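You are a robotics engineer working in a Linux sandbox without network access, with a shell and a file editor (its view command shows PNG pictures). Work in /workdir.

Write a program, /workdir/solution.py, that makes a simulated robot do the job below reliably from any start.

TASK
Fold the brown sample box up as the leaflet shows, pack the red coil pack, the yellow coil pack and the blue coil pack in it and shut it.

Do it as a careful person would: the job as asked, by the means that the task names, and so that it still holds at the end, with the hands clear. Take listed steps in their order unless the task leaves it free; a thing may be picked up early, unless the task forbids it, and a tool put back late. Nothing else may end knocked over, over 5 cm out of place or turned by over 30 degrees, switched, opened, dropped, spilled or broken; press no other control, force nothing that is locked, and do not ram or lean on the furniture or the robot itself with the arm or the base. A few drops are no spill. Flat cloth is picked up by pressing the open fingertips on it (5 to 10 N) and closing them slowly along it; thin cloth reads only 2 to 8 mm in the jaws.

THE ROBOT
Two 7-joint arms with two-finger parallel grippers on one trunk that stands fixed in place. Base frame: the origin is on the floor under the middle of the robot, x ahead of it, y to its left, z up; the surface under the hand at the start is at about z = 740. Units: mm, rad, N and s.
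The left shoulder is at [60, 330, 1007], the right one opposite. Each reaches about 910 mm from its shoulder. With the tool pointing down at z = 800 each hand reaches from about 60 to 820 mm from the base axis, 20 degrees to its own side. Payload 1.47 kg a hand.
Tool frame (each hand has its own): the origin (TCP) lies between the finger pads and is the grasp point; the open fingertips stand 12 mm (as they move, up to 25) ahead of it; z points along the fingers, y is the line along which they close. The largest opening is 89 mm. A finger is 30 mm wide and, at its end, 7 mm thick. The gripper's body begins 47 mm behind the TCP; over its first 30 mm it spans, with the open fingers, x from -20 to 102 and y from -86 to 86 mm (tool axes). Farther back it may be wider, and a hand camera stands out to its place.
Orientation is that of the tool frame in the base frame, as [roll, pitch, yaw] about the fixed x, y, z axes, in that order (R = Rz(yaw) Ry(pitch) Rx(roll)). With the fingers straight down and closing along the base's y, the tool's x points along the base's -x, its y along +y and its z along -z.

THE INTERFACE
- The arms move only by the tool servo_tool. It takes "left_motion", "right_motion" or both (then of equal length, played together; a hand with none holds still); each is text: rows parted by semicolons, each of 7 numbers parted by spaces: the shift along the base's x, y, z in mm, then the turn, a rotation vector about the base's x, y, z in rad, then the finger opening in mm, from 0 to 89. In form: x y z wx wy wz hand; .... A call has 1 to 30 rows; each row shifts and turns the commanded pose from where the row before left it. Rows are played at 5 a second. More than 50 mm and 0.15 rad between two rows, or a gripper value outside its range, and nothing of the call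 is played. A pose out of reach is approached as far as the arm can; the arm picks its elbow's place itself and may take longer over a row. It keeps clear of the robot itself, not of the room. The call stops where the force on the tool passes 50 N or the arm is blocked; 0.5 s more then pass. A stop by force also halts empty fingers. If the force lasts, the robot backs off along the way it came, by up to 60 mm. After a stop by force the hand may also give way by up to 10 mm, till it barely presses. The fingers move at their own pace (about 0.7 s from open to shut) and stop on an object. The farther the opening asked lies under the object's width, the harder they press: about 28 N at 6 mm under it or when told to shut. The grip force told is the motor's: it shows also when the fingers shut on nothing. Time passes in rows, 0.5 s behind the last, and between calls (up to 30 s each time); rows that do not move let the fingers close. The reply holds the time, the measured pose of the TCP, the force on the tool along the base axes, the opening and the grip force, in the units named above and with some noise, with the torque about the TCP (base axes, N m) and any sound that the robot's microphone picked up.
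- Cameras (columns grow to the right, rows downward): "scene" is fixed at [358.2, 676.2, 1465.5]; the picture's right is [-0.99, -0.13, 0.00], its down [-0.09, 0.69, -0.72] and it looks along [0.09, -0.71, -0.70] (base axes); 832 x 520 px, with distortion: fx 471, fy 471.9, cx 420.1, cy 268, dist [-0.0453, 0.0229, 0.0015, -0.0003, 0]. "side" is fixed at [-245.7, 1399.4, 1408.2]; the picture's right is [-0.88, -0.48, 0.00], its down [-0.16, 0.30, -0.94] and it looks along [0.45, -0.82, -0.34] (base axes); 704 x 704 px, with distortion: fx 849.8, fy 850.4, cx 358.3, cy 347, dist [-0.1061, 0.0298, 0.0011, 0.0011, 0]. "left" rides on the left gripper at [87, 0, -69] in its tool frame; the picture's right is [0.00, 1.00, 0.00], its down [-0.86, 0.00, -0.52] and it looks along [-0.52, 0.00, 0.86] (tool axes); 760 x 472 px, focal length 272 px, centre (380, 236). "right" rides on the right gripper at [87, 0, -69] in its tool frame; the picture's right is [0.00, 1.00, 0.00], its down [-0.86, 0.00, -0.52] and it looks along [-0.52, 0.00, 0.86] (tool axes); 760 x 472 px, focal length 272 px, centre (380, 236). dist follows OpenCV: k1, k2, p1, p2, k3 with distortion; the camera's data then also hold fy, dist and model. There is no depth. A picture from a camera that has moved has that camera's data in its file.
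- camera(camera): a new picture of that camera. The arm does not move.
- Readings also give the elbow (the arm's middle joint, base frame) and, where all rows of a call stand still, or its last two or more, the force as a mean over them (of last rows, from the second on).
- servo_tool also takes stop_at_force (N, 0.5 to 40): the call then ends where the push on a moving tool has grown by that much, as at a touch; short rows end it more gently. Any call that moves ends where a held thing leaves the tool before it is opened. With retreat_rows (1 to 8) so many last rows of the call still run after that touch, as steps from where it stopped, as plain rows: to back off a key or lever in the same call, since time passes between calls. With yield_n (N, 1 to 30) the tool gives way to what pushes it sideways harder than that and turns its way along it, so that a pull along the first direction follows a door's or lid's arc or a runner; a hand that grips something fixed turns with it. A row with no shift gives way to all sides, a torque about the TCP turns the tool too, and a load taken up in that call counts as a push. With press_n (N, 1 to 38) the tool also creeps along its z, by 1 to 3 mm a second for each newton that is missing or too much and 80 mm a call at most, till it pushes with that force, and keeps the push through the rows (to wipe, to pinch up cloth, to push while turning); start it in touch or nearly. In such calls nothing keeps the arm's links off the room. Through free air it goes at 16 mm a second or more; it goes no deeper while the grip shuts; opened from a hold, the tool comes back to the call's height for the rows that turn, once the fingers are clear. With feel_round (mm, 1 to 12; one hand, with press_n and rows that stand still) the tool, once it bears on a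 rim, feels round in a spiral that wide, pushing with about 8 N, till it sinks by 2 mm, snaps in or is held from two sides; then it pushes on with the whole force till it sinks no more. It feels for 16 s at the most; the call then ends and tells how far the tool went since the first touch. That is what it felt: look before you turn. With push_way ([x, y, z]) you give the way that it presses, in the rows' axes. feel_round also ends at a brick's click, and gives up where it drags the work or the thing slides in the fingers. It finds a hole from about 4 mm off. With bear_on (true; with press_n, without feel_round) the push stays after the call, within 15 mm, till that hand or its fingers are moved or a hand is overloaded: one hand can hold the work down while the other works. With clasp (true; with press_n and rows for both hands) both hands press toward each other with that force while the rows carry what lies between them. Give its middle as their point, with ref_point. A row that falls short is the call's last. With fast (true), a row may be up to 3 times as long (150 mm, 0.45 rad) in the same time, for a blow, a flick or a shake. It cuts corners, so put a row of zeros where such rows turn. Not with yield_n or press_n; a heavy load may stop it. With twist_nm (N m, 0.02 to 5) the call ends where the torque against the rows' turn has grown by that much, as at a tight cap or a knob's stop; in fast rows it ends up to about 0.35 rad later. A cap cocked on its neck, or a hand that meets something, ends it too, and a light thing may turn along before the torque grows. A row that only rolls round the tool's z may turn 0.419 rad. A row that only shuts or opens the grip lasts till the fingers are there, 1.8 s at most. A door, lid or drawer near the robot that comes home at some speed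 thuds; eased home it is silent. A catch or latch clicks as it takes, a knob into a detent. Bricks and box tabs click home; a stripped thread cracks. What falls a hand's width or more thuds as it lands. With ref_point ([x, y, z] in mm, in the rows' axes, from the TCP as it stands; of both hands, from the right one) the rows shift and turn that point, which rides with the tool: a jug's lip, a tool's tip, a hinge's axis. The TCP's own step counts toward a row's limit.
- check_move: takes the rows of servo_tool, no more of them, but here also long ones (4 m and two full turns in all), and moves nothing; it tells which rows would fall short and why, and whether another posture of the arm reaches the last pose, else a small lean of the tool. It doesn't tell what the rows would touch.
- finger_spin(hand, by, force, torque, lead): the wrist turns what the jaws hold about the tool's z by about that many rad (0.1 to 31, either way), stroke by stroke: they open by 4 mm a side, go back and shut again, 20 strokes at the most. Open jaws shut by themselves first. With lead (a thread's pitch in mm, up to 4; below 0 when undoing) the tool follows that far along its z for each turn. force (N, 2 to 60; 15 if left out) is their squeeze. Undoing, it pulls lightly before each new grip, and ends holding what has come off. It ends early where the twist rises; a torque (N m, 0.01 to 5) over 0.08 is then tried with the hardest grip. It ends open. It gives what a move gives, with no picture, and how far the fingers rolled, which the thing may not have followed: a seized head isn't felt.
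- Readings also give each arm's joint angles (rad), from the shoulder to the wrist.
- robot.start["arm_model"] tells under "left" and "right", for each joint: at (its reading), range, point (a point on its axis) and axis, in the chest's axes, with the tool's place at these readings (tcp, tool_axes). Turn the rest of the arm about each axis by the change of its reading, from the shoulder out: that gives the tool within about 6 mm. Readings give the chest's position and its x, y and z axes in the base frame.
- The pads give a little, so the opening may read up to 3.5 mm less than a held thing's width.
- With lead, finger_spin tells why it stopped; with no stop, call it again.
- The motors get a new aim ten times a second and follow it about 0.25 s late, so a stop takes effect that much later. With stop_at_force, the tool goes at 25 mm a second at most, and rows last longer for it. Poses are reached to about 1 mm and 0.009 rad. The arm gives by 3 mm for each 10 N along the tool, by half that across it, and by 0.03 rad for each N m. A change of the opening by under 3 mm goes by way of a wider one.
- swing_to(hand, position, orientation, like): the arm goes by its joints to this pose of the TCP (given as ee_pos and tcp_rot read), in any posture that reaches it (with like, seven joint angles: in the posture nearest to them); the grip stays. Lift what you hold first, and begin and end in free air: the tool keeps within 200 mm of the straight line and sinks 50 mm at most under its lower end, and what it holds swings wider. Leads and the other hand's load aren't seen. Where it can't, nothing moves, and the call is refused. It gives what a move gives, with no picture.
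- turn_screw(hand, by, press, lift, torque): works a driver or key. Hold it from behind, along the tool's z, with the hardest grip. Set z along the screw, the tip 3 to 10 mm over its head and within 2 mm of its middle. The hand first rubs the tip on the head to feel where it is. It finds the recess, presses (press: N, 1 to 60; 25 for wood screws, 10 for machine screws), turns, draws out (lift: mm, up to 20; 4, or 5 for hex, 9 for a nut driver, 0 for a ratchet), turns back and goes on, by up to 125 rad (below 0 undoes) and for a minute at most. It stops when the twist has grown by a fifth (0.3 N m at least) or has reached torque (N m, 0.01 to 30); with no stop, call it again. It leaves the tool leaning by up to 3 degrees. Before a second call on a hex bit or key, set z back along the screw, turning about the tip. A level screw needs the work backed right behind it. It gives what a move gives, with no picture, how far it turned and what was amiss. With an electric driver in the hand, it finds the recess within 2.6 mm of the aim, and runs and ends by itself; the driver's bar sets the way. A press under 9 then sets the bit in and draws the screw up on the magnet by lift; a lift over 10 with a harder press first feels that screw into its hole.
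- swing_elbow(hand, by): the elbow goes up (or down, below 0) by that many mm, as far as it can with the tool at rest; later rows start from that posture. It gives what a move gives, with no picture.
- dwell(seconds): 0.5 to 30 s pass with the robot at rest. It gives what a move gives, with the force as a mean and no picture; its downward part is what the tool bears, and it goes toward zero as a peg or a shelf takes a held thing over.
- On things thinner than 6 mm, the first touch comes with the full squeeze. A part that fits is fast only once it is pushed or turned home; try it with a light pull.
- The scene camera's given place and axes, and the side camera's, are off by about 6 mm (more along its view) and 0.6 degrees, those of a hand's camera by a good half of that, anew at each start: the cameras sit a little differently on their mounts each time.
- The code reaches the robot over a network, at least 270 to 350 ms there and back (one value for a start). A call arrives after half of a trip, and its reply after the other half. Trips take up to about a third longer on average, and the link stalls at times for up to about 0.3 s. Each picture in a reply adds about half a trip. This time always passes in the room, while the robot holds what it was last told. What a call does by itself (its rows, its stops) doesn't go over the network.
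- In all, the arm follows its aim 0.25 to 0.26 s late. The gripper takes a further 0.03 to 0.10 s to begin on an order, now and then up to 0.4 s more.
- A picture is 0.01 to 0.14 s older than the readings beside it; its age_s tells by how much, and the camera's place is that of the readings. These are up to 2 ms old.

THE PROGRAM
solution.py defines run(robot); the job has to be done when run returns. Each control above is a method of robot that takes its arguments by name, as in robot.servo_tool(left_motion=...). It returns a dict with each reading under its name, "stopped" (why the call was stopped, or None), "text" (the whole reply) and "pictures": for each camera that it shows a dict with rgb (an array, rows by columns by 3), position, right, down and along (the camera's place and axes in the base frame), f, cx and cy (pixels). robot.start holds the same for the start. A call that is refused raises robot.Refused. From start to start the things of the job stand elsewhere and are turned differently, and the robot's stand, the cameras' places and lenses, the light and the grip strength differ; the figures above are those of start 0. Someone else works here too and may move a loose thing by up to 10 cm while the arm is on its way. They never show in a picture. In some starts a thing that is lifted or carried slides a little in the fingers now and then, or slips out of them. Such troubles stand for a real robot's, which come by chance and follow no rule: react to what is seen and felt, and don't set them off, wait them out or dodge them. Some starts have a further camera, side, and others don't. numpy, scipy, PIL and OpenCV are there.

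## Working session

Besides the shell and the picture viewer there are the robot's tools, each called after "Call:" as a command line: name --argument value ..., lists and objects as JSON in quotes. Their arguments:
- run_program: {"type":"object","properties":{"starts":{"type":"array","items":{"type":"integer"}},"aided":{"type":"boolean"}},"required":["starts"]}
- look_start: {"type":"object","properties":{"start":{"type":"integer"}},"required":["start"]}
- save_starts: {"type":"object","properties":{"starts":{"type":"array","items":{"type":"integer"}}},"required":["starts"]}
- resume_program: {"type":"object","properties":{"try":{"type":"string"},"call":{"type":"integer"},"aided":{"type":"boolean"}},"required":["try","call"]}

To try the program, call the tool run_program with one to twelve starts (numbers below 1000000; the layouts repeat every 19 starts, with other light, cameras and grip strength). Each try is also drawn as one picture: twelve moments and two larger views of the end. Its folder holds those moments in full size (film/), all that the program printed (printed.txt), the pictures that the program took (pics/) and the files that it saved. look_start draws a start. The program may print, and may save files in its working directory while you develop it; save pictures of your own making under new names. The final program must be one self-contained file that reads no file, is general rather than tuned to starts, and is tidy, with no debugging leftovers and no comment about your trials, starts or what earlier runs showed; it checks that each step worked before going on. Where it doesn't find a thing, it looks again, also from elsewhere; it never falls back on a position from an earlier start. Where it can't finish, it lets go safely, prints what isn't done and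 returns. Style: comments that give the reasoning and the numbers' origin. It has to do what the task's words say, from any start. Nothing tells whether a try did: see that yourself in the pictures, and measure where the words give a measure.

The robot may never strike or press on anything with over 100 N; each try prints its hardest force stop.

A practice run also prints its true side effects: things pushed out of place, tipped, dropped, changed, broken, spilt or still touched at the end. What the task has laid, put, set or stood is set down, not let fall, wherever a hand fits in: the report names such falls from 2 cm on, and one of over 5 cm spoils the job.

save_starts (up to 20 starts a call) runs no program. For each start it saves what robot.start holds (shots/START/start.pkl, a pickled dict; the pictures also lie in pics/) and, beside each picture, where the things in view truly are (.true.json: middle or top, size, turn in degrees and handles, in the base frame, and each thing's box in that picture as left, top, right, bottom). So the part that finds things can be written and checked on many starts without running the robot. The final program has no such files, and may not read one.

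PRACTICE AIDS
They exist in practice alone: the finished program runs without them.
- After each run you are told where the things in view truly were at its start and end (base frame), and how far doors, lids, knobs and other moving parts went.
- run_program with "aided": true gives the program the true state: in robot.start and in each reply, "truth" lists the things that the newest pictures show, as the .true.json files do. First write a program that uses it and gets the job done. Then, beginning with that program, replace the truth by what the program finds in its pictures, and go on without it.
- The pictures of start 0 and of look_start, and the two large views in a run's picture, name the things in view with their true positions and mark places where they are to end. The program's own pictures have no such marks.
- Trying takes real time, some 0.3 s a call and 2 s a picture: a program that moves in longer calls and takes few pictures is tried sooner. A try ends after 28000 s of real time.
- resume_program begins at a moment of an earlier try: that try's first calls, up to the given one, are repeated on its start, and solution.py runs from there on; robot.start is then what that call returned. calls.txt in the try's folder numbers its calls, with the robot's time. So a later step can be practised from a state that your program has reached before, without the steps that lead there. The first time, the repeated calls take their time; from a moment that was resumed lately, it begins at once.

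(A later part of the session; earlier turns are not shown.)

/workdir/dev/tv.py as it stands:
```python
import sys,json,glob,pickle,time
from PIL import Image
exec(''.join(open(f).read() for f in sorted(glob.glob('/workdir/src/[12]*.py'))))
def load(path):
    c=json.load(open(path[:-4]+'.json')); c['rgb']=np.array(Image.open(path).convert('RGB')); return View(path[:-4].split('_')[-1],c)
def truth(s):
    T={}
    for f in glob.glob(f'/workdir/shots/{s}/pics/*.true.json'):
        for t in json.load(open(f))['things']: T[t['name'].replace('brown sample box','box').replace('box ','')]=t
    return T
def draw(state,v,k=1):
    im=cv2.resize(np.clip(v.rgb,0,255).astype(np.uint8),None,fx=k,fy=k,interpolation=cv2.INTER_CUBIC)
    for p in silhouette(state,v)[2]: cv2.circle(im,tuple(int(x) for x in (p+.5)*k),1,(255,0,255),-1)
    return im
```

Call:
run_program --starts '[0,10,17]' --aided true

```text
start 0: the program ran to its end; ended at 958 s after 437 calls; force stops 2, the hardest at 50 N; side effects: none; picture: runs/025_start0/film.png
truly, at the start (base frame, mm): brown sample box middle [401.0, 12.0, 741.0], turned -7.0 degrees; red coil pack middle [563.0, -335.0, 757.0], turned 69.0 degrees; brown sample box inside top [401.0, 13.0, 743.0], turned -7.0 degrees; yellow coil pack middle [503.0, -308.0, 757.0], turned 64.0 degrees; blue coil pack middle [442.0, -282.0, 757.0], turned 68.0 degrees; sample board middle [503.0, -308.0, 743.0], turned 67.0 degrees; brown sample box back wall middle [415.0, 126.0, 741.0], turned to -0.0 degrees (shut 90.0, open 0.0); brown sample box left side middle [291.0, 25.0, 741.0], turned to 0.0 degrees (shut 90.0, open 0.0); brown sample box right side middle [511.0, -2.0, 741.0], turned to 0.0 degrees (shut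 90.0, open 0.0); brown sample box left back ear middle [305.0, 140.0, 741.0], turned to 0.0 degrees (shut 90.0, open 0.0); brown sample box front wall middle [386.0, -103.0, 741.0], turned to -0.0 degrees (shut 90.0, open 0.0); brown sample box right back ear middle [525.0, 112.0, 741.0], turned to 0.0 degrees (shut 90.0, open 0.0); brown sample box wall top middle [383.0, -131.0, 741.0], turned to -0.0 degrees (shut 90.0, open 0.0); brown sample box left front ear middle [277.0, -91.0, 741.0], turned to -0.0 degrees (shut 90.0, open 0.0); brown sample box right front ear middle [496.0, -119.0, 741.0], turned to -0.0 degrees (shut 90.0, open 0.0); brown sample box inner wall middle [380.0, -157.0, 741.0], turned to 0.0 degrees (shut 90.0, open 0.0)
truly, at the end (base frame, mm): brown sample box middle [415.0, 156.0, 741.0], turned 0.0 degrees; red coil pack middle [463.0, 160.0, 754.0], turned 91.0 degrees; brown sample box inside top [415.0, 158.0, 743.0], turned 0.0 degrees; yellow coil pack middle [416.0, 160.0, 754.0], turned 91.0 degrees; blue coil pack middle [369.0, 160.0, 754.0], turned 91.0 degrees; brown sample box lid middle [415.0, 161.0, 786.0], turned to 92.0 degrees (shut 90.0, open 0.0); brown sample box wall top middle [415.0, 68.0, 790.0], turned to 87.6 degrees (shut 90.0, open 0.0); brown sample box front wall middle [415.0, 64.0, 766.0], turned to 89.4 degrees (shut 90.0, open 0.0); brown sample box inner wall middle [415.0, 71.0, 766.0], turned to 91.5 degrees (shut 90.0, open 0.0); brown sample box right front ear middle [472.0, 68.0, 766.0], turned to 89.6 degrees (shut 90.0, open 0.0); brown sample box left front ear middle [358.0, 68.0, 766.0], turned to 89.6 degrees (shut 90.0, open 0.0); brown sample box lid flap middle [415.0, 80.0, 764.0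], turned to 102.6 degrees (shut 90.0, open 0.0); brown sample box left lid wing middle [332.0, 158.0, 767.0], turned to 87.8 degrees (shut 90.0, open 0.0); brown sample box right lid wing middle [497.0, 159.0, 767.0], turned to 87.8 degrees (shut 90.0, open 0.0); brown sample box left side middle [328.0, 156.0, 766.0], turned to 89.6 degrees (shut 90.0, open 0.0); brown sample box right side middle [501.0, 157.0, 766.0], turned to 89.5 degrees (shut 90.0, open 0.0)
truly, parts that move: brown sample box back wall turns from 90 (shut) to 0 (open) degrees: -0 at the start, -0.1 to 90.5 on the way, 90.5 at the end; brown sample box left side turns from 90 (shut) to 0 (open) degrees: 0 at the start, 0 to 157.6 on the way, 89.6 at the end; brown sample box right side turns from 90 (shut) to 0 (open) degrees: 0 at the start, 0 to 146.6 on the way, 89.5 at the end; brown sample box left back ear turns from 90 (shut) to 0 (open) degrees: 0 at the start, -68.2 to 137.9 on the way, 90 at the end; brown sample box front wall turns from 90 (shut) to 0 (open) degrees: -0 at the start, -0 to 90.8 on the way, 89.4 at the end; brown sample box right back ear turns from 90 (shut) to 0 (open) degrees: 0 at the start, -27.9 to 137.8 on the way, 90 at the end; brown sample box wall top turns from 90 (shut) to 0 (open) degrees: -0 at the start, -0.6 to 98.2 on the way, 87.6 at the end; brown sample box left front ear turns from 90 (shut) to 0 (open) degrees: -0 at the start, -68.2 to 137.6 on the way, 89.6 at the end
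Could not slide the blank to where there is room: the hand ran against something.
Could not slide the blank to where there is room: the hand ran against something.
Could not fold the back ears in: the box is not to be seen in the shape that it should have.
The box is folded, packed and shut.
t=956 fw=89 iw=92 lfe=90 llw=88 ls=90 lid=92 lf=103 rfe=90 rlw=88 rs=90 wt=88

start 10: the program ran to its end; ended at 1025 s after 469 calls; force stops 0; side effects: none; picture: runs/025_start10/film.png
truly, at the start (base frame, mm): brown sample box middle [550.0, 43.0, 741.0], turned 29.0 degrees; red coil pack middle [444.0, -302.0, 757.0], turned -13.0 degrees; brown sample box inside top [549.0, 44.0, 743.0], turned 29.0 degrees; yellow coil pack middle [461.0, -238.0, 757.0], turned -18.0 degrees; blue coil pack middle [478.0, -175.0, 757.0], turned -14.0 degrees; brown sample box back wall middle [493.0, 144.0, 741.0], turned to -0.0 degrees (shut 90.0, open 0.0); brown sample box left back ear middle [397.0, 89.0, 741.0], turned to 0.0 degrees (shut 90.0, open 0.0); brown sample box lid middle [439.0, 240.0, 741.0], turned to 0.0 degrees (shut 90.0, open 0.0); brown sample box left lid wing middle [350.0, 193.0, 741.0], turned to 0.0 degrees (shut 90.0, open 0.0); brown sample box left side middle [454.0, -11.0, 741.0], turned to 0.0 degrees (shut 90.0, open 0.0); brown sample box right back ear middle [590.0, 197.0, 741.0], turned to 0.0 degrees (shut 90.0, open 0.0); brown sample box right lid wing middle [526.0, 292.0, 741.0], turned to 0.0 degrees (shut 90.0, open 0.0); brown sample box lid flap middle [387.0, 332.0, 741.0], turned to 0.0 degrees (shut 90.0, open 0.0); brown sample box right side middle [647.0, 97.0, 741.0], turned to 0.0 degrees (shut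 90.0, open 0.0); sample board middle [461.0, -238.0, 743.0], turned -15.0 degrees; brown sample box front wall middle [607.0, -58.0, 741.0], turned to -0.0 degrees (shut 90.0, open 0.0)
truly, at the end (base frame, mm): brown sample box middle [478.0, 67.0, 741.0], turned 1.0 degrees; red coil pack middle [525.0, 74.0, 754.0], turned -89.0 degrees; brown sample box inside top [478.0, 69.0, 743.0], turned 1.0 degrees; yellow coil pack middle [480.0, 73.0, 754.0], turned -89.0 degrees; blue coil pack middle [432.0, 74.0, 754.0], turned -89.0 degrees; sample board middle [461.0, -238.0, 743.0], turned -15.0 degrees; brown sample box wall top middle [480.0, -22.0, 790.0], turned to 86.1 degrees (shut 90.0, open 0.0); brown sample box front wall middle [480.0, -25.0, 766.0], turned to 89.4 degrees (shut 90.0, open 0.0); brown sample box inner wall middle [480.0, -18.0, 766.0], turned to 93.1 degrees (shut 90.0, open 0.0); brown sample box lid middle [476.0, 154.0, 860.0], turned to 58.4 degrees (shut 90.0, open 0.0); brown sample box left front ear middle [422.0, -22.0, 766.0], turned to 89.6 degrees (shut 90.0, open 0.0); brown sample box right front ear middle [537.0, -20.0, 766.0], turned to 89.6 degrees (shut 90.0, open 0.0); brown sample box lid flap middle [477.0, 106.0, 929.0], turned to 102.5 degrees (shut 90.0, open 0.0); brown sample box right lid wing middle [560.0, 137.0, 856.0], turned to 85.2 degrees (shut 90.0, open 0.0); brown sample box left lid wing middle [394.0, 134.0, 856.0], turned to 86.5 degrees (shut 90.0, open 0.0); brown sample box back wall middle [476.0, 173.0, 761.0], turned to 53.8 degrees (shut 90.0, open 0.0)
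truly, parts that move: brown sample box back wall turns from 90 (shut) to 0 (open) degrees: -0 at the start, -0 to 90.5 on the way, 53.8 at the end; brown sample box left back ear turns from 90 (shut) to 0 (open) degrees: 0 at the start, -65.3 to 136.6 on the way, 87 at the end; brown sample box lid turns from 90 (shut) to 0 (open) degrees: 0 at the start, -1.2 to 92 on the way, 58.4 at the end; brown sample box left lid wing turns from 90 (shut) to 0 (open) degrees: 0 at the start, 0 to 150.1 on the way, 86.5 at the end; brown sample box left side turns from 90 (shut) to 0 (open) degrees: 0 at the start, 0 to 156.7 on the way, 89.7 at the end; brown sample box right back ear turns from 90 (shut) to 0 (open) degrees: 0 at the start, -20.3 to 136.2 on the way, 86.8 at the end; brown sample box right lid wing turns from 90 (shut) to 0 (open) degrees: 0 at the start, 0 to 145.2 on the way, 85.2 at the end; brown sample box lid flap turns from 90 (shut) to 0 (open) degrees: 0 at the start, -0.1 to 172 on the way, 102.5 at the end
Could not fold the back ears in: the box is not to be seen in the shape that it should have.
Could not shut the box: the lid does not stay shut.
Could not shut the box: the lid catches on the tray.
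Could not shut the box: the lid catches on the tray.
Could not shut the box: the lid catches on the tray.
Not done: shut the box.
t=1025 bw=54 fw=89 iw=93 lfe=90 llw=86 lid=58 lf=102 rfe=90 rlw=85 wt=86

start 17: the program ran to its end; ended at 1029 s after 489 calls; force stops 0; side effects: none; picture: runs/025_start17/film.png
truly, at the start (base frame, mm): brown sample box middle [491.0, 174.0, 741.0], turned 14.0 degrees; red coil pack middle [554.0, -221.0, 757.0], turned 72.0 degrees; brown sample box inside top [491.0, 175.0, 743.0], turned 14.0 degrees; yellow coil pack middle [491.0, -198.0, 757.0], turned 67.0 degrees; blue coil pack middle [429.0, -176.0, 757.0], turned 71.0 degrees; sample board middle [491.0, -198.0, 743.0], turned 70.0 degrees; brown sample box left side middle [384.0, 148.0, 741.0], turned to 0.0 degrees (shut 90.0, open 0.0); brown sample box front wall middle [518.0, 61.0, 741.0], turned to -0.0 degrees (shut 90.0, open 0.0); brown sample box left front ear middle [411.0, 34.0, 741.0], turned to -0.0 degrees (shut 90.0, open 0.0); brown sample box wall top middle [525.0, 35.0, 741.0], turned to -0.0 degrees (shut 90.0, open 0.0); brown sample box inner wall middle [531.0, 8.0, 741.0], turned to 0.0 degrees (shut 90.0, open 0.0); brown sample box left back ear middle [357.0, 260.0, 741.0], turned to 0.0 degrees (shut 90.0, open 0.0); brown sample box back wall middle [464.0, 286.0, 741.0], turned to -0.0 degrees (shut 90.0, open 0.0); brown sample box right side middle [599.0, 200.0, 741.0], turned to 0.0 degrees (shut 90.0, open 0.0); brown sample box right front ear middle [626.0, 85.0, 741.0], turned to -0.0 degrees (shut 90.0, open 0.0); brown sample box right back ear middle [572.0, 312.0, 741.0], turned to 0.0 degrees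 (shut 90.0, open 0.0)
truly, at the end (base frame, mm): brown sample box middle [428.0, 11.0, 741.0], turned 0.0 degrees; red coil pack middle [475.0, 21.0, 754.0], turned 90.0 degrees; brown sample box inside top [428.0, 12.0, 743.0], turned 0.0 degrees; yellow coil pack middle [430.0, 27.0, 754.0], turned 90.0 degrees; blue coil pack middle [384.0, 19.0, 754.0], turned 90.0 degrees; sample board middle [491.0, -198.0, 743.0], turned 70.0 degrees; brown sample box wall top middle [429.0, -78.0, 790.0], turned to 83.0 degrees (shut 90.0, open 0.0); brown sample box front wall middle [429.0, -81.0, 766.0], turned to 89.4 degrees (shut 90.0, open 0.0); brown sample box inner wall middle [429.0, -74.0, 767.0], turned to 96.1 degrees (shut 90.0, open 0.0); brown sample box left front ear middle [371.0, -78.0, 766.0], turned to 89.6 degrees (shut 90.0, open 0.0); brown sample box right front ear middle [487.0, -77.0, 766.0], turned to 89.9 degrees (shut 90.0, open 0.0); brown sample box lid flap middle [428.0, 49.0, 929.0], turned to 102.5 degrees (shut 90.0, open 0.0); brown sample box lid middle [427.0, 98.0, 860.0], turned to 58.4 degrees (shut 90.0, open 0.0); brown sample box left side middle [341.0, 10.0, 766.0], turned to 89.4 degrees (shut 90.0, open 0.0); brown sample box right side middle [515.0, 11.0, 766.0], turned to 88.7 degrees (shut 90.0, open 0.0); brown sample box left lid wing middle [346.0, 79.0, 856.0], turned to 90.1 degrees (shut 90.0, open 0.0)
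truly, parts that move: brown sample box left side turns from 90 (shut) to 0 (open) degrees: 0 at the start, 0 to 154.8 on the way, 89.4 at the end; brown sample box front wall turns from 90 (shut) to 0 (open) degrees: -0 at the start, -0 to 90.7 on the way, 89.4 at the end; brown sample box left front ear turns from 90 (shut) to 0 (open) degrees: -0 at the start, -58.9 to 136.6 on the way, 89.6 at the end; brown sample box wall top turns from 90 (shut) to 0 (open) degrees: -0 at the start, -1.6 to 98.5 on the way, 83 at the end; brown sample box inner wall turns from 90 (shut) to 0 (open) degrees: 0 at the start, -1.4 to 109.7 on the way, 96.1 at the end; brown sample box left back ear turns from 90 (shut) to 0 (open) degrees: 0 at the start, -58.8 to 134.6 on the way, 86.9 at the end; brown sample box back wall turns from 90 (shut) to 0 (open) degrees: -0 at the start, -0.1 to 90.5 on the way, 53.8 at the end; brown sample box right side turns from 90 (shut) to 0 (open) degrees: 0 at the start, 0 to 145.1 on the way, 88.7 at the end
Could not fold the back ears in: the box is not to be seen in the shape that it should have.
Could not shut the box: the lid does not stay shut.
Could not shut the box: the lid catches on the tray.
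Could not shut the box: the lid catches on the tray.
Could not shut the box: the lid catches on the tray.
Not done: shut the box.
t=1029 fw=89 iw=96 lfe=90 llw=90 ls=89 lid=58 lf=102 rfe=90 rs=89 wt=83
```

```bash
cd /workdir; for s in 0 10 17; do echo == $s; grep -E '^(LOOK|SURVEY|FAILED|PACK)' runs/025_start$s/log.txt | cut -d'|' -f1 | cut -c1-150 | head -$([ $s = 0 ] && echo 75 || echo 3); done
```

```text
== 0
SURVEY [400.8  13.1  -7. ] err u-0.2 v1.3 yaw0.0 [ 1.00e-02  5.30e-01 -1.90e-01  2.37e+00 -8.50e-01  1.46e+01  1.00e-01] [-0.06 -0.06  0.21  2.18 -0.1
LOOK 13 t32 lr (402.0 13.3 -6.9) (307, 3) err u0.9 v1.5 yaw0.1  
FAILED the hand ran against something
LOOK 29 t69 lr (405.4 68.3 -5.0) (299, 1) err u0.5 v1.5 yaw0.0  
LOOK 32 t73 lr (405.5 68.3 -4.9) (305, 2) err u0.7 v1.5 yaw0.1  
FAILED the hand ran against something
LOOK 46 t106 lr (408.4 112.1 -3.2) (305, 1) err u0.4 v1.3 yaw-0.2  
LOOK 49 t110 lr (408.5 112.4 -3.2) (294, 3) err u0.5 v1.8 yaw-0.2  
LOOK 60 t130 lr (408.4 152.9 -0.4) (431, 2) err u0.6 v1.4 yaw0.6  
LOOK 64 t138 rl (408.8 151.7 -0.4) (427, 14) err u1.0 v0.4 yaw0.6  
LOOK 70 t150 r (409.4 151.9 -0.4) (235, 3) err u1.0 v0.5 yaw0.6 rs=-0.9 
LOOK 81 t170 r (408.5 150.9 -1.0) (229, 5) err u1.2 v0.6 yaw-0.0 rs=19.3 
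LOOK 90 t197 r (408.8 151.0 -1.1) (210, 2) err u1.1 v0.3 yaw-0.1 rs=81.1 rfe=-12.7 rbe=-20.0 
LOOK 92 t200 r (408.9 151.1 -1.1) (211, 2) err u1.2 v0.3 yaw-0.1 ls=0.8 
LOOK 102 t220 r (415.2 151.9 0.6) (233, 27) err u1.6 v0.4 yaw0.6 ls=20.8 
LOOK 112 t247 r (415.4 152.1 0.7) (209, 2) err u1.5 v0.5 yaw0.7 ls=88.1 lfe=-37.8 lbe=-20.0 
LOOK 120 t266 r (415.4 151.9 0.7) (182, 2) err u1.5 v0.3 yaw0.7 rs=86.3 rfe=86.5 
LOOK 127 t282 r (415.5 152.0 0.8) (169, 2) err u1.1 v0.5 yaw0.8 ls=93.4 lfe=89.7 
LOOK 133 t289 rl (412.3 152.1 0.9) (270, 94) err u0.9 v0.6 yaw0.9  
LOOK 139 t304 r (410.5 152.8 0.6) (196, 35) err u-1.2 v1.3 yaw0.6 fw=1.5 
LOOK 150 t326 r (411.0 153.5 0.4) (193, 35) err u-1.6 v1.2 yaw0.4 fw=2.7 
LOOK 161 t347 r (411.3 153.3 0.2) (176, 35) err u-1.6 v0.5 yaw0.2 fw=11.9 
LOOK 169 t368 r (412.4 154.3 0.1) (165, 34) err u-0.9 v1.6 yaw0.1 fw=48.9 
LOOK 205 t438 r (410.2 154.0 -0.7) (130, 57) err u-3.2 v1.4 yaw-0.7 fw=118.4 
FAILED the box is not to be seen in the shape that it should have
LOOK FAILED 215 fw=89 iw=90 lbe=-37 lfe=90 ls=90 rbe=-12 rfe=90 rs=89 wt=89
LOOK 223 t472 lr (412.1 153.8 -0.4) (388, 91) err u-0.5 v1.3 yaw-0.4  
LOOK 230 t488 l (411.7 154.7 0.2) (196, 0) err u-0.2 v0.5 yaw0.2 lbe=-37.6 rbe=-11.9 
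LOOK 238 t507 l (412.5 154.8 0.2) (181, 0) err u0.6 v1.0 yaw0.2 rs=91.0 rbe=86.0 
LOOK 246 t526 l (412.3 154.2 0.2) (159, 1) err u0.4 v0.5 yaw0.2 ls=90.6 lbe=89.3 
LOOK 252 t538 lr (411.5 153.4 -0.4) (285, 0) err u-0.3 v-0.0 yaw-0.4 floor=-0.3 
LOOK 265 t573 lr (412.6 156.2 -0.2) (274, 23) err u-0.4 v2.2 yaw-0.2 floor=35.6 
LOOK 271 t588 l (413.7 156.1 -0.1) (257, 0) err u0.5 v2.1 yaw-0.1  
LOOK 277 t601 l (413.3 155.6 -0.2) (212, 0) err u0.2 v1.2 yaw-0.2 rw=-1.0 
LOOK 287 t620 l (414.4 156.4 0.2) (209, 0) err u0.3 v1.2 yaw0.2 rw=18.2 
LOOK 296 t645 l (413.7 156.6 0.1) (136, 0) err u-0.2 v1.4 yaw0.1 rw=87.7 
LOOK 298 t647 l (413.8 156.7 0.1) (137, 0) err u-0.3 v1.5 yaw0.1 lw=-0.5 
LOOK 308 t666 l (414.5 156.7 0.2) (215, 0) err u-0.0 v1.0 yaw0.2 lw=17.9 
LOOK 316 t688 l (414.1 157.0 0.1) (126, 0) err u-0.3 v1.3 yaw0.1 lw=89.3 
LOOK 318 t693 l (413.6 157.7 0.2) (148, 0) err u-1.0 v1.9 yaw0.2 flap=-2.2 
LOOK 329 t713 l (413.6 157.2 0.1) (148, 0) err u-0.8 v1.5 yaw0.1 flap=15.8 
LOOK 338 t738 l (413.8 155.6 0.1) (131, 1) err u-0.9 v-0.4 yaw0.1 flap=103.0 
LOOK 347 t753 lr (414.3 155.0 0.1) (184, 17) err u-0.0 v-0.7 yaw0.1 floor=35.8 
LOOK 357 t774 lr (412.6 155.2 0.2) (419, 0) err u-1.0 v-0.4 yaw0.2 floor=-0.3 bw=34.3 
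PACK 359 right red (542 -336 90) local [ 127. -492.] base 6 w34 m20.9 ([563.0, -335.0, 757.0], 69.0, 0)
PACK 360 scene red (561 -336 250) local [ 147. -492.] base 3 w34 m6.6 ([563.0, -335.0, 757.0], 69.0, 0)
PACK 362 right red (566 -333 249) local [ 152. -489.] base 6 w34 m0.9 ([563.0, -335.0, 757.0], 69.0, 0)
LOOK 370 t802 lr (415.0 155.6 0.6) (242, 47) err u1.5 v0.1 yaw0.6  
LOOK 376 t815 r (416.6 155.8 0.6) (163, 1) err u2.1 v0.3 yaw0.6  
PACK 376 right red (464 159 91) local [47.  3.] base 3 w34 m1.6 ([462.0, 159.0, 754.0], 91.0, 0)
PACK 377 right yellow None ([503.0, -308.0, 757.0], 64.0, 0)
PACK 378 scene yellow None ([503.0, -308.0, 757.0], 64.0, 0)
PACK 380 right yellow (501 -310 244) local [  79. -467.] base 6 w34 m1.4 ([503.0, -308.0, 757.0], 64.0, 0)
PACK 381 scene yellow (502 -309 241) local [  81. -466.] base 6 w34 m4.4 ([503.0, -308.0, 757.0], 64.0, 0)
PACK 383 right yellow (506 -308 244) local [  84. -464.] base 6 w34 m1.0 ([503.0, -308.0, 757.0], 64.0, 0)
LOOK 391 t843 lr (415.8 155.9 0.8) (245, 17) err u1.2 v0.5 yaw0.8  
LOOK 397 t856 r (416.6 155.7 0.6) (165, 2) err u2.1 v0.3 yaw0.6  
PACK 397 right yellow (417 159 91) local [0. 3.] base 3 w34 m1.0 ([415.0, 158.0, 754.0], 91.0, 0)
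PACK 398 right blue None ([442.0, -282.0, 757.0], 68.0, 0)
PACK 399 scene blue None ([442.0, -282.0, 757.0], 68.0, 0)
PACK 401 right blue (440 -283 248) local [  18. -439.] base 6 w34 m1.5 ([442.0, -282.0, 757.0], 68.0, 0)
PACK 402 scene blue (442 -294 240) local [  20. -450.] base 6 w34 m12.8 ([442.0, -282.0, 757.0], 68.0, 0)
PACK 404 right blue (445 -281 248) local [  24. -437.] base 6 w34 m0.7 ([442.0, -282.0, 757.0], 68.0, 0)
LOOK 410 t880 lr (416.3 156.1 0.8) (231, 4) err u1.8 v0.6 yaw0.8  
LOOK 416 t893 r (416.9 156.0 0.6) (164, 1) err u2.4 v0.5 yaw0.6  
PACK 416 right blue (370 159 90) local [-47.   4.] base 3 w34 m1.7 ([369.0, 158.0, 754.0], 91.0, 0)
LOOK 419 t898 lr (413.9 156.2 0.4) (368, 15) err u-0.7 v0.8 yaw0.4 bw=33.9 
LOOK 437 t956 slr (413.8 156.4 0.3) (551, 0) err u-0.7 v0.0 yaw0.3 lid=90.0 
== 10
SURVEY [549.   44.9  29.4] err u-0.1 v2.3 yaw0.4 [-0.18 -0.51 -0.38  4.62  0.53 10.58  0.12] [ 0.21 -0.43 -0.12  0.22 -0.68  7.92  0.49] [-0.02 -0.21 
LOOK 14 t36 lr (548.5 44.7 29.1) (167, 56) err u-0.0 v2.4 yaw0.1  
LOOK 27 t62 lr (468.4 128.7 0.0) (373, 47) err u0.3 v2.1 yaw0.0  
== 17
SURVEY [490.6 176.1  13.7] err u-0.4 v1.8 yaw-0.3 [ 0.02 -0.08  0.03  5.45 -1.38  0.97 -0.06] [-0.1  -0.28 -0.01 -0.34 -0.98  1.32  0.36] [ 0.26  0.04
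LOOK 14 t36 lr (490.6 176.0 13.5) (271, 40) err u-0.0 v1.8 yaw-0.5  
LOOK 26 t58 lr (415.3 135.7 0.4) (379, 3) err u-0.4 v0.9 yaw0.4  
```

```bash
cd /workdir && for s in 0 10 17; do echo == $s; grep -E 'shut_lid|FAILED|LOOK' runs/025_start$s/log.txt | awk '/shut_lid/{f=1} f' | sed -E 's/ (lfe|rfe|iw|wt|fw)=[-0-9?]+//g' | cut -c1-190 | head -15 | tail -12; done; head -16 runs/025_start0/log.txt | cut -c1-200
```

```text
== 0
  424 t915 shut_lid:1298 l(-1.4,90.4,206.3) F(0.3,0.8,0.9) o0 | llw=87 ls=90 lid=6 lf=103 rlw=86 rs=89 
  425 t917 shut_lid:1299 l(-0.6,18.9,182.6) F(0.0,0.3,1.1) o0 | llw=87 ls=90 lid=29 lf=103 rlw=86 rs=89 
  426 t919 shut_lid:1300 r(0.5,-88.6,20.2) F(-0.0,-0.2,0.4) o40 | llw=87 ls=90 lid=29 lf=103 rlw=86 rs=89 
  427 t923 shut_lid:1301 r(0.7,-250.9,119.4) F(0.5,0.2,0.1) o40 | bw=90 lbe=90 llw=87 ls=90 lid=29 lf=103 rbe=90 rlw=86 rs=89 
  428 t927 shut_lid:1304 l(-1.5,-33.2,128.6) F(0.4,0.2,1.4) o0 | llw=88 ls=90 lid=58 lf=103 rlw=87 rs=89 
  429 t932 shut_lid:1304 l(-1.3,-49.9,52.3) F(0.1,-0.9,-0.2) o0 | llw=88 ls=90 lid=89 lf=103 rlw=88 rs=89 
  430 t935 shut_lid:1307 l(-1.3,-50.6,44.5) F(-3.0,1.6,9.4) o0 | llw=88 ls=90 lid=92 lf=103 rlw=88 rs=89 
  431 t946 shut_lid:1308 l(-1.0,-50.8,44.5) F(-2.6,1.0,9.2) o0 r(0.7,-250.4,119.6) F(0.3,-0.1,0.1) o40 | llw=88 ls=90 lid=92 lf=103 rlw=88 rs=90 
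  432 t948 shut_lid:1309 l(-1.6,-50.0,61.0) F(-0.1,0.3,-0.6) o0 | llw=88 ls=90 lid=92 lf=103 rlw=88 rs=90 
  433 t950 shut_lid:1311 l(-0.8,-0.8,219.3) F(-0.4,0.2,0.1) o89 | llw=88 ls=90 lid=92 lf=103 rlw=88 rs=90 
  434 t956 shut_lid:1312 r(0.5,-250.7,119.6) F(-0.4,-0.4,-0.8) o40 | llw=88 ls=90 lid=92 lf=103 rlw=88 rs=90 
LOOK 437 t956 slr (413.8 156.4 0.3) (551, 0) err u-0.7 v0.0 yaw0.3 lid=90.0 | llw=88 ls=90 lid=92 lf=103 rlw=88 rs=90
== 10
  395 t842 shut_lid:1300 r(-0.5,-86.9,19.5) F(-0.9,0.5,0.2) o40 | llw=88 ls=90 lid=30 lf=103 rlw=85 rs=89 
  396 t846 shut_lid:1301 r(0.9,-249.7,119.8) F(1.2,-0.0,0.9) o40 | bw=90 lbe=90 llw=88 lid=30 lf=103 rbe=90 rlw=85 rs=89 
  397 t850 shut_lid:1304 l(-0.8,-35.8,128.1) F(0.1,-0.1,0.3) o0 | llw=88 ls=90 lid=59 lf=103 rlw=87 rs=89 
  398 t855 shut_lid:1304 l(-0.4,-52.4,53.7) F(-0.5,-0.1,0.2) o0 | llw=88 ls=90 lid=88 lf=103 rlw=88 rs=89 
  399 t857 shut_lid:1307 l(-1.3,-52.2,44.4) F(-1.5,1.8,7.7) o0 | llw=88 ls=90 lid=92 lf=103 rlw=88 rs=89 
  400 t868 shut_lid:1308 l(-1.1,-52.4,44.4) F(-2.3,2.7,7.2) o0 r(0.9,-249.3,119.7) F(-0.1,0.5,-0.2) o40 | llw=88 ls=90 lid=92 lf=103 rlw=88 rs=90 
  401 t871 shut_lid:1309 l(-0.9,-52.4,61.9) F(-0.0,-0.3,-0.3) o0 | llw=88 ls=90 lid=89 lf=103 rlw=88 rs=90 
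  402 t873 shut_lid:1311 l(-1.1,-2.5,220.6) F(-0.0,-0.3,-0.8) o89 | llw=88 ls=90 lid=56 lf=103 rlw=86 
  403 t879 shut_lid:1312 r(1.0,-249.2,119.6) F(-0.1,-1.4,-0.6) o40 | llw=88 ls=90 lid=56 lf=103 rlw=86 
LOOK 406 t879 slr (473.8 125.3 0.9) (365, 148) err u0.0 v-5.7 yaw-0.1 lid=4.8 | llw=88 ls=90 lid=56 lf=103 rlw=86
FAILED the lid does not stay shut
LOOK 413 t896 lr (474.7 123.5 0.9) (158, 70) err u1.0 v5.1 yaw-0.1 bw=77.8 | llw=88 ls=90 lid=56 lf=103 rlw=86 rs=90
== 17
  413 t852 shut_lid:1300 r(-2.4,-88.8,20.0) F(-0.1,-0.4,-0.6) o40 | llw=90 ls=89 lid=30 lf=103 rlw=84 rs=89 
  414 t856 shut_lid:1301 r(-3.5,-251.1,120.4) F(-0.1,0.5,-1.0) o40 | bw=90 lbe=90 llw=90 ls=89 lid=30 lf=103 rbe=90 rlw=84 
  415 t860 shut_lid:1304 l(-0.6,-35.6,127.5) F(-0.4,0.5,0.8) o0 | llw=90 ls=89 lid=58 lf=103 rlw=87 rs=89 
  416 t865 shut_lid:1304 l(-1.0,-53.4,51.8) F(0.2,-0.2,-0.5) o0 | llw=90 ls=89 lid=89 lf=103 rlw=88 rs=89 
  417 t867 shut_lid:1307 l(0.3,-52.6,44.3) F(-1.4,2.7,9.1) o0 | llw=90 ls=89 lid=92 lf=103 rlw=88 rs=89 
  418 t878 shut_lid:1308 l(0.4,-52.8,44.3) F(-1.7,1.6,8.4) o0 r(-3.3,-250.7,120.5) F(-0.0,-0.3,-0.5) o40 | llw=90 ls=90 lid=92 lf=103 rlw=88 rs=90 
  419 t880 shut_lid:1309 l(-1.3,-53.7,60.5) F(0.8,0.2,1.4) o0 | llw=90 ls=90 lid=89 lf=103 rlw=88 rs=90 
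  420 t883 shut_lid:1311 l(-0.0,-1.6,222.1) F(-0.8,0.0,0.6) o89 | llw=90 lid=56 lf=103 rlw=84 rs=90 
  421 t888 shut_lid:1312 r(-3.4,-250.4,120.5) F(0.6,0.5,-0.4) o40 | llw=90 lid=56 lf=103 rlw=84 rs=90 
LOOK 424 t888 slr (421.1 133.2 0.1) (412, 139) err u-0.3 v-10.6 yaw0.1 lid=11.1 | llw=90 lid=56 lf=103 rlw=84 rs=90
FAILED the lid does not stay shut
LOOK 431 t904 lr (421.6 132.6 0.1) (196, 45) err u0.2 v-0.1 yaw0.1 bw=80.3 | llw=90 ls=90 lid=56 lf=103 rlw=84 rs=90
  1 t6 survey:762 l(-28.0,227.6,260.5) F(0.6,-0.2,0.3) o89 r(21.8,-129.1,260.0) F(-0.6,0.0,-0.6) o89 |  
  4 t12 survey:762 l(-28.3,227.7,160.5) F(0.4,-0.8,0.3) o89 r(20.9,-128.4,160.3) F(0.4,-0.8,1.3) o89 |  
  7 t16 survey:762 l(-27.7,228.2,220.8) F(-0.5,0.5,0.0) o89 r(21.2,-128.9,219.8) F(0.4,0.6,-0.1) o89 |  
SURVEY [400.8  13.1  -7. ] err u-0.2 v1.3 yaw0.0 [ 1.00e-02  5.30e-01 -1.90e-01  2.37e+00 -8.50e-01  1.46e+01  1.00e-01] [-0.06 -0.06  0.21  2.18 -0.13 -0.09  0.32] [ 0.2  -0.64 -0.21 -3.62  4.24  5.1
  11 t32 approach:744 l(-1.0,371.6,71.4) F(-0.1,0.6,-0.5) o0 r(-45.0,-218.0,70.9) F(0.1,0.2,-0.7) o0 |  
LOOK 13 t32 lr (402.0 13.3 -6.9) (307, 3) err u0.9 v1.5 yaw0.1  | 
  14 t36 drag_blank:879 l(-1.2,370.8,36.4) F(0.3,0.2,-0.4) o0 r(-45.4,-217.5,35.6) F(0.7,0.5,1.3) o0 |  
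  15 t38 drag_blank:879 l(0.5,371.3,35.2) F(0.4,0.0,0.4) o0 r(-46.2,-216.9,34.8) F(0.3,-0.1,0.4) o0 |  
  16 t39 drag_blank:879 l(0.3,372.1,34.3) F(0.6,-1.2,0.4) o0 r(-46.0,-216.4,34.9) F(0.2,1.1,0.6) o0 |  
  17 t42 drag_blank:880 l(-0.2,371.9,0.5) F(-0.5,-0.3,0.3) o0 r(-46.1,-216.3,1.4) F(0.2,-0.1,1.1) o0 |  
  18 t44 drag_blank:885 l(-0.0,367.1,0.3) F(-0.4,2.9,2.5) o0 r(-46.0,-210.7,0.8) F(0.6,-0.9,-0.4) o0 |  
  19 t45 drag_blank:885 l(-0.0,367.1,0.3) F(-0.5,2.3,1.6) o0 r(-46.0,-210.7,0.8) F(-0.1,-1.6,0.4) o0 |  
  20 t47 drag_blank:885 l(0.2,366.8,0.3) F(-0.9,4.1,1.3) o0 r(-46.4,-210.9,0.8) F(0.2,-2.1,1.1) o0 |  
  21 t49 drag_blank:885 l(0.2,366.8,0.3) F(-0.6,4.7,1.4) o0 r(-46.5,-210.9,0.8) F(-0.2,-5.0,1.7) o0 |  
  22 t52 drag_blank:893 l(-22.7,420.1,0.1) F(-1.1,1.7,1.9) o0 r(-40.3,-158.8,0.1) F(-0.3,-0.8,0.2) o0 |  ! stopped in row 12 (right hand): the force on the tool passed its limit at 50 N (the readings 
FAILED the hand ran against something
```

```bash
cd /workdir
grep -B3 -A3 'passed its' runs/025_start0/log.txt | cut -c1-175 | tail -8; grep -E '^ *(22|39|40) ' runs/025_start0/calls.txt | cut -c1-400 | head -3
for s in 0 10 17; do echo == $s; grep -E 'pluck|^LOOK' runs/025_start$s/log.txt | awk '/^LOOK/{e=$0; sub(/.*err/,"",e); sub(/\|.*/,"",e)} /pluck:/{split($3,a,":"); if(a[2]==PL) print $1,$4,$5,e}' PL=$(grep -n 'settle=3, press_n=5' runs/025_start0/solution.py | cut -d: -f1); done
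cat > dev/ov.py <<'EOF'
exec(open('/workdir/dev/tv.py').read())
def views_at(run,n,k=1):
    fs=sorted(f for f in glob.glob(run+'/pics/*.png') if n-k<int(f.split('/')[-1][:3])<=n); return [load(f) for f in fs]
if __name__=='__main__':
    run=sys.argv[1]; ims=[]
    for a in sys.argv[2:]:
        n,k=(map(int,a.split(':')) if ':' in a else (int(a),1)); st=pickle.load(open(run+'/box_%03d.pkl'%n,'rb'))
        for v in views_at(run,n,k): ims.append(draw(st,v)[:472,:760])
    while len(ims)%2: ims.append(ims[0]*0)
    cv2.imwrite('/workdir/pics/m.png',np.vstack([np.hstack(ims[i:i+2]) for i in range(0,len(ims),2)])[...,::-1])
EOF
ls runs/025_start0/pics | head -20 | tr '\n' ' '; python3 dev/ov.py runs/025_start0 127 139 205 376
```

```text
--
  36 t82 drag_blank:880 l(-1.3,371.0,0.2) F(0.7,0.2,0.1) o0 r(-46.5,-216.3,0.7) F(0.1,-0.1,-0.4) o0 |  
  37 t84 drag_blank:885 l(-1.0,366.2,1.1) F(0.5,2.4,-1.3) o0 r(-46.3,-211.4,0.2) F(-0.8,-2.4,-0.1) o0 |  
  38 t86 drag_blank:885 l(-0.9,366.4,0.8) F(0.9,4.7,0.5) o0 r(-46.4,-211.2,0.1) F(-0.2,-4.7,2.3) o0 |  
  39 t88 drag_blank:893 l(-20.3,409.7,0.2) F(0.8,-0.1,0.1) o0 r(-39.6,-169.1,0.4) F(-0.5,-0.0,0.6) o0 |  ! stopped in row 8 (right hand): the force on the tool passed its limi
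FAILED the hand ran against something
  40 t90 let_go:850 l(-19.8,410.6,60.7) F(0.8,0.6,-0.2) o0 |  
  41 t92 let_go:850 r(-39.1,-169.5,60.1) F(0.0,0.7,0.2) o0 |  
22 51.9 s servo_tool
39 88.4 s servo_tool
40 90.4 s servo_tool
== 0
76 r(88.7,-35.9,2.3) F(2.1,0.0,3.5)  u1.0 v0.5 yaw0.6 rs=-0.9 
97 r(-91.0,-34.0,2.5) F(-6.4,0.7,3.9)  u1.2 v0.3 yaw-0.1 ls=0.8 
145 r(1.3,-148.8,2.1) F(-0.1,-4.4,1.3)  u-1.2 v1.3 yaw0.6 fw=1.5 
156 r(0.6,-149.0,2.3) F(-0.3,-3.8,4.1)  u-1.6 v1.2 yaw0.4 fw=2.7 
282 l(77.6,271.4,2.8) F(6.0,0.6,0.2)  u0.2 v1.2 yaw-0.2 rw=-1.0 
303 l(-77.0,270.4,2.1) F(-3.0,0.4,4.5)  u-0.3 v1.5 yaw0.1 lw=-0.5 
324 l(-0.4,305.6,2.2) F(-1.2,6.2,1.6)  u-1.0 v1.9 yaw0.2 flap=-2.2 
== 10
43 r(89.8,-35.1,2.6) F(5.1,1.1,1.2)  u-0.2 v-2.4 yaw0.3 rs=0.6 
66 r(-89.6,-34.8,1.9) F(-5.1,-1.2,3.7)  u-0.4 v-2.3 yaw-0.1 ls=0.4 
114 r(-0.4,-147.3,2.4) F(-0.8,-2.5,2.8)  u1.0 v-1.2 yaw0.1 fw=1.4 
125 r(0.4,-149.4,2.5) F(-0.3,-2.4,4.1)  u1.5 v-1.0 yaw0.0 fw=7.1 
253 l(77.4,269.2,2.7) F(4.4,1.2,0.7)  u0.5 v2.0 yaw0.5 rw=-2.0 
274 l(-76.8,270.5,1.9) F(-5.2,0.4,3.9)  u0.2 v1.5 yaw0.6 lw=-1.4 
295 l(-1.1,305.3,2.2) F(-0.8,4.7,0.9)  u-0.4 v2.5 yaw0.4 flap=-2.4 
== 17
41 r(89.1,-35.1,1.9) F(4.9,0.6,0.5)  u0.2 v-1.5 yaw0.5 rs=0.4 
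64 r(-89.9,-32.5,2.6) F(-5.6,-1.5,1.9)  u-0.1 v-1.0 yaw-0.1 ls=-0.3 
113 r(-1.2,-147.4,2.0) F(-1.2,-5.5,4.4)  u0.5 v-0.5 yaw-0.1 fw=0.8 
124 r(0.8,-147.6,2.3) F(0.6,-3.3,4.5)  u0.2 v-0.0 yaw0.8 fw=1.4 
135 r(0.9,-153.6,2.2) F(-1.7,-3.6,9.2)  u0.5 v-0.2 yaw0.6 fw=4.6 
144 r(0.3,-149.7,2.2) F(-1.4,-4.9,6.7)  u0.5 v0.1 yaw0.6 fw=4.5 
270 l(77.5,268.8,2.0) F(5.2,-0.6,1.4)  u0.0 v2.0 yaw0.0 rw=-1.3 
292 l(-79.2,270.2,1.8) F(-3.4,0.6,8.1)  u-0.1 v1.7 yaw0.3 lw=-0.7 
313 l(-0.6,304.8,2.4) F(-0.9,4.2,0.5)  u-0.4 v2.8 yaw0.3 flap=-1.8 
000_left.json 000_left.png 000_right.json 000_right.png 000_scene.json 000_scene.png 000_side.json 000_side.png 003_left.json 003_left.png 004_right.json 004_right.png 006_left.json 006_left.png 008_right.json 008_right.png 010_left.json 010_left.png 011_right.json 011_right.png 
```

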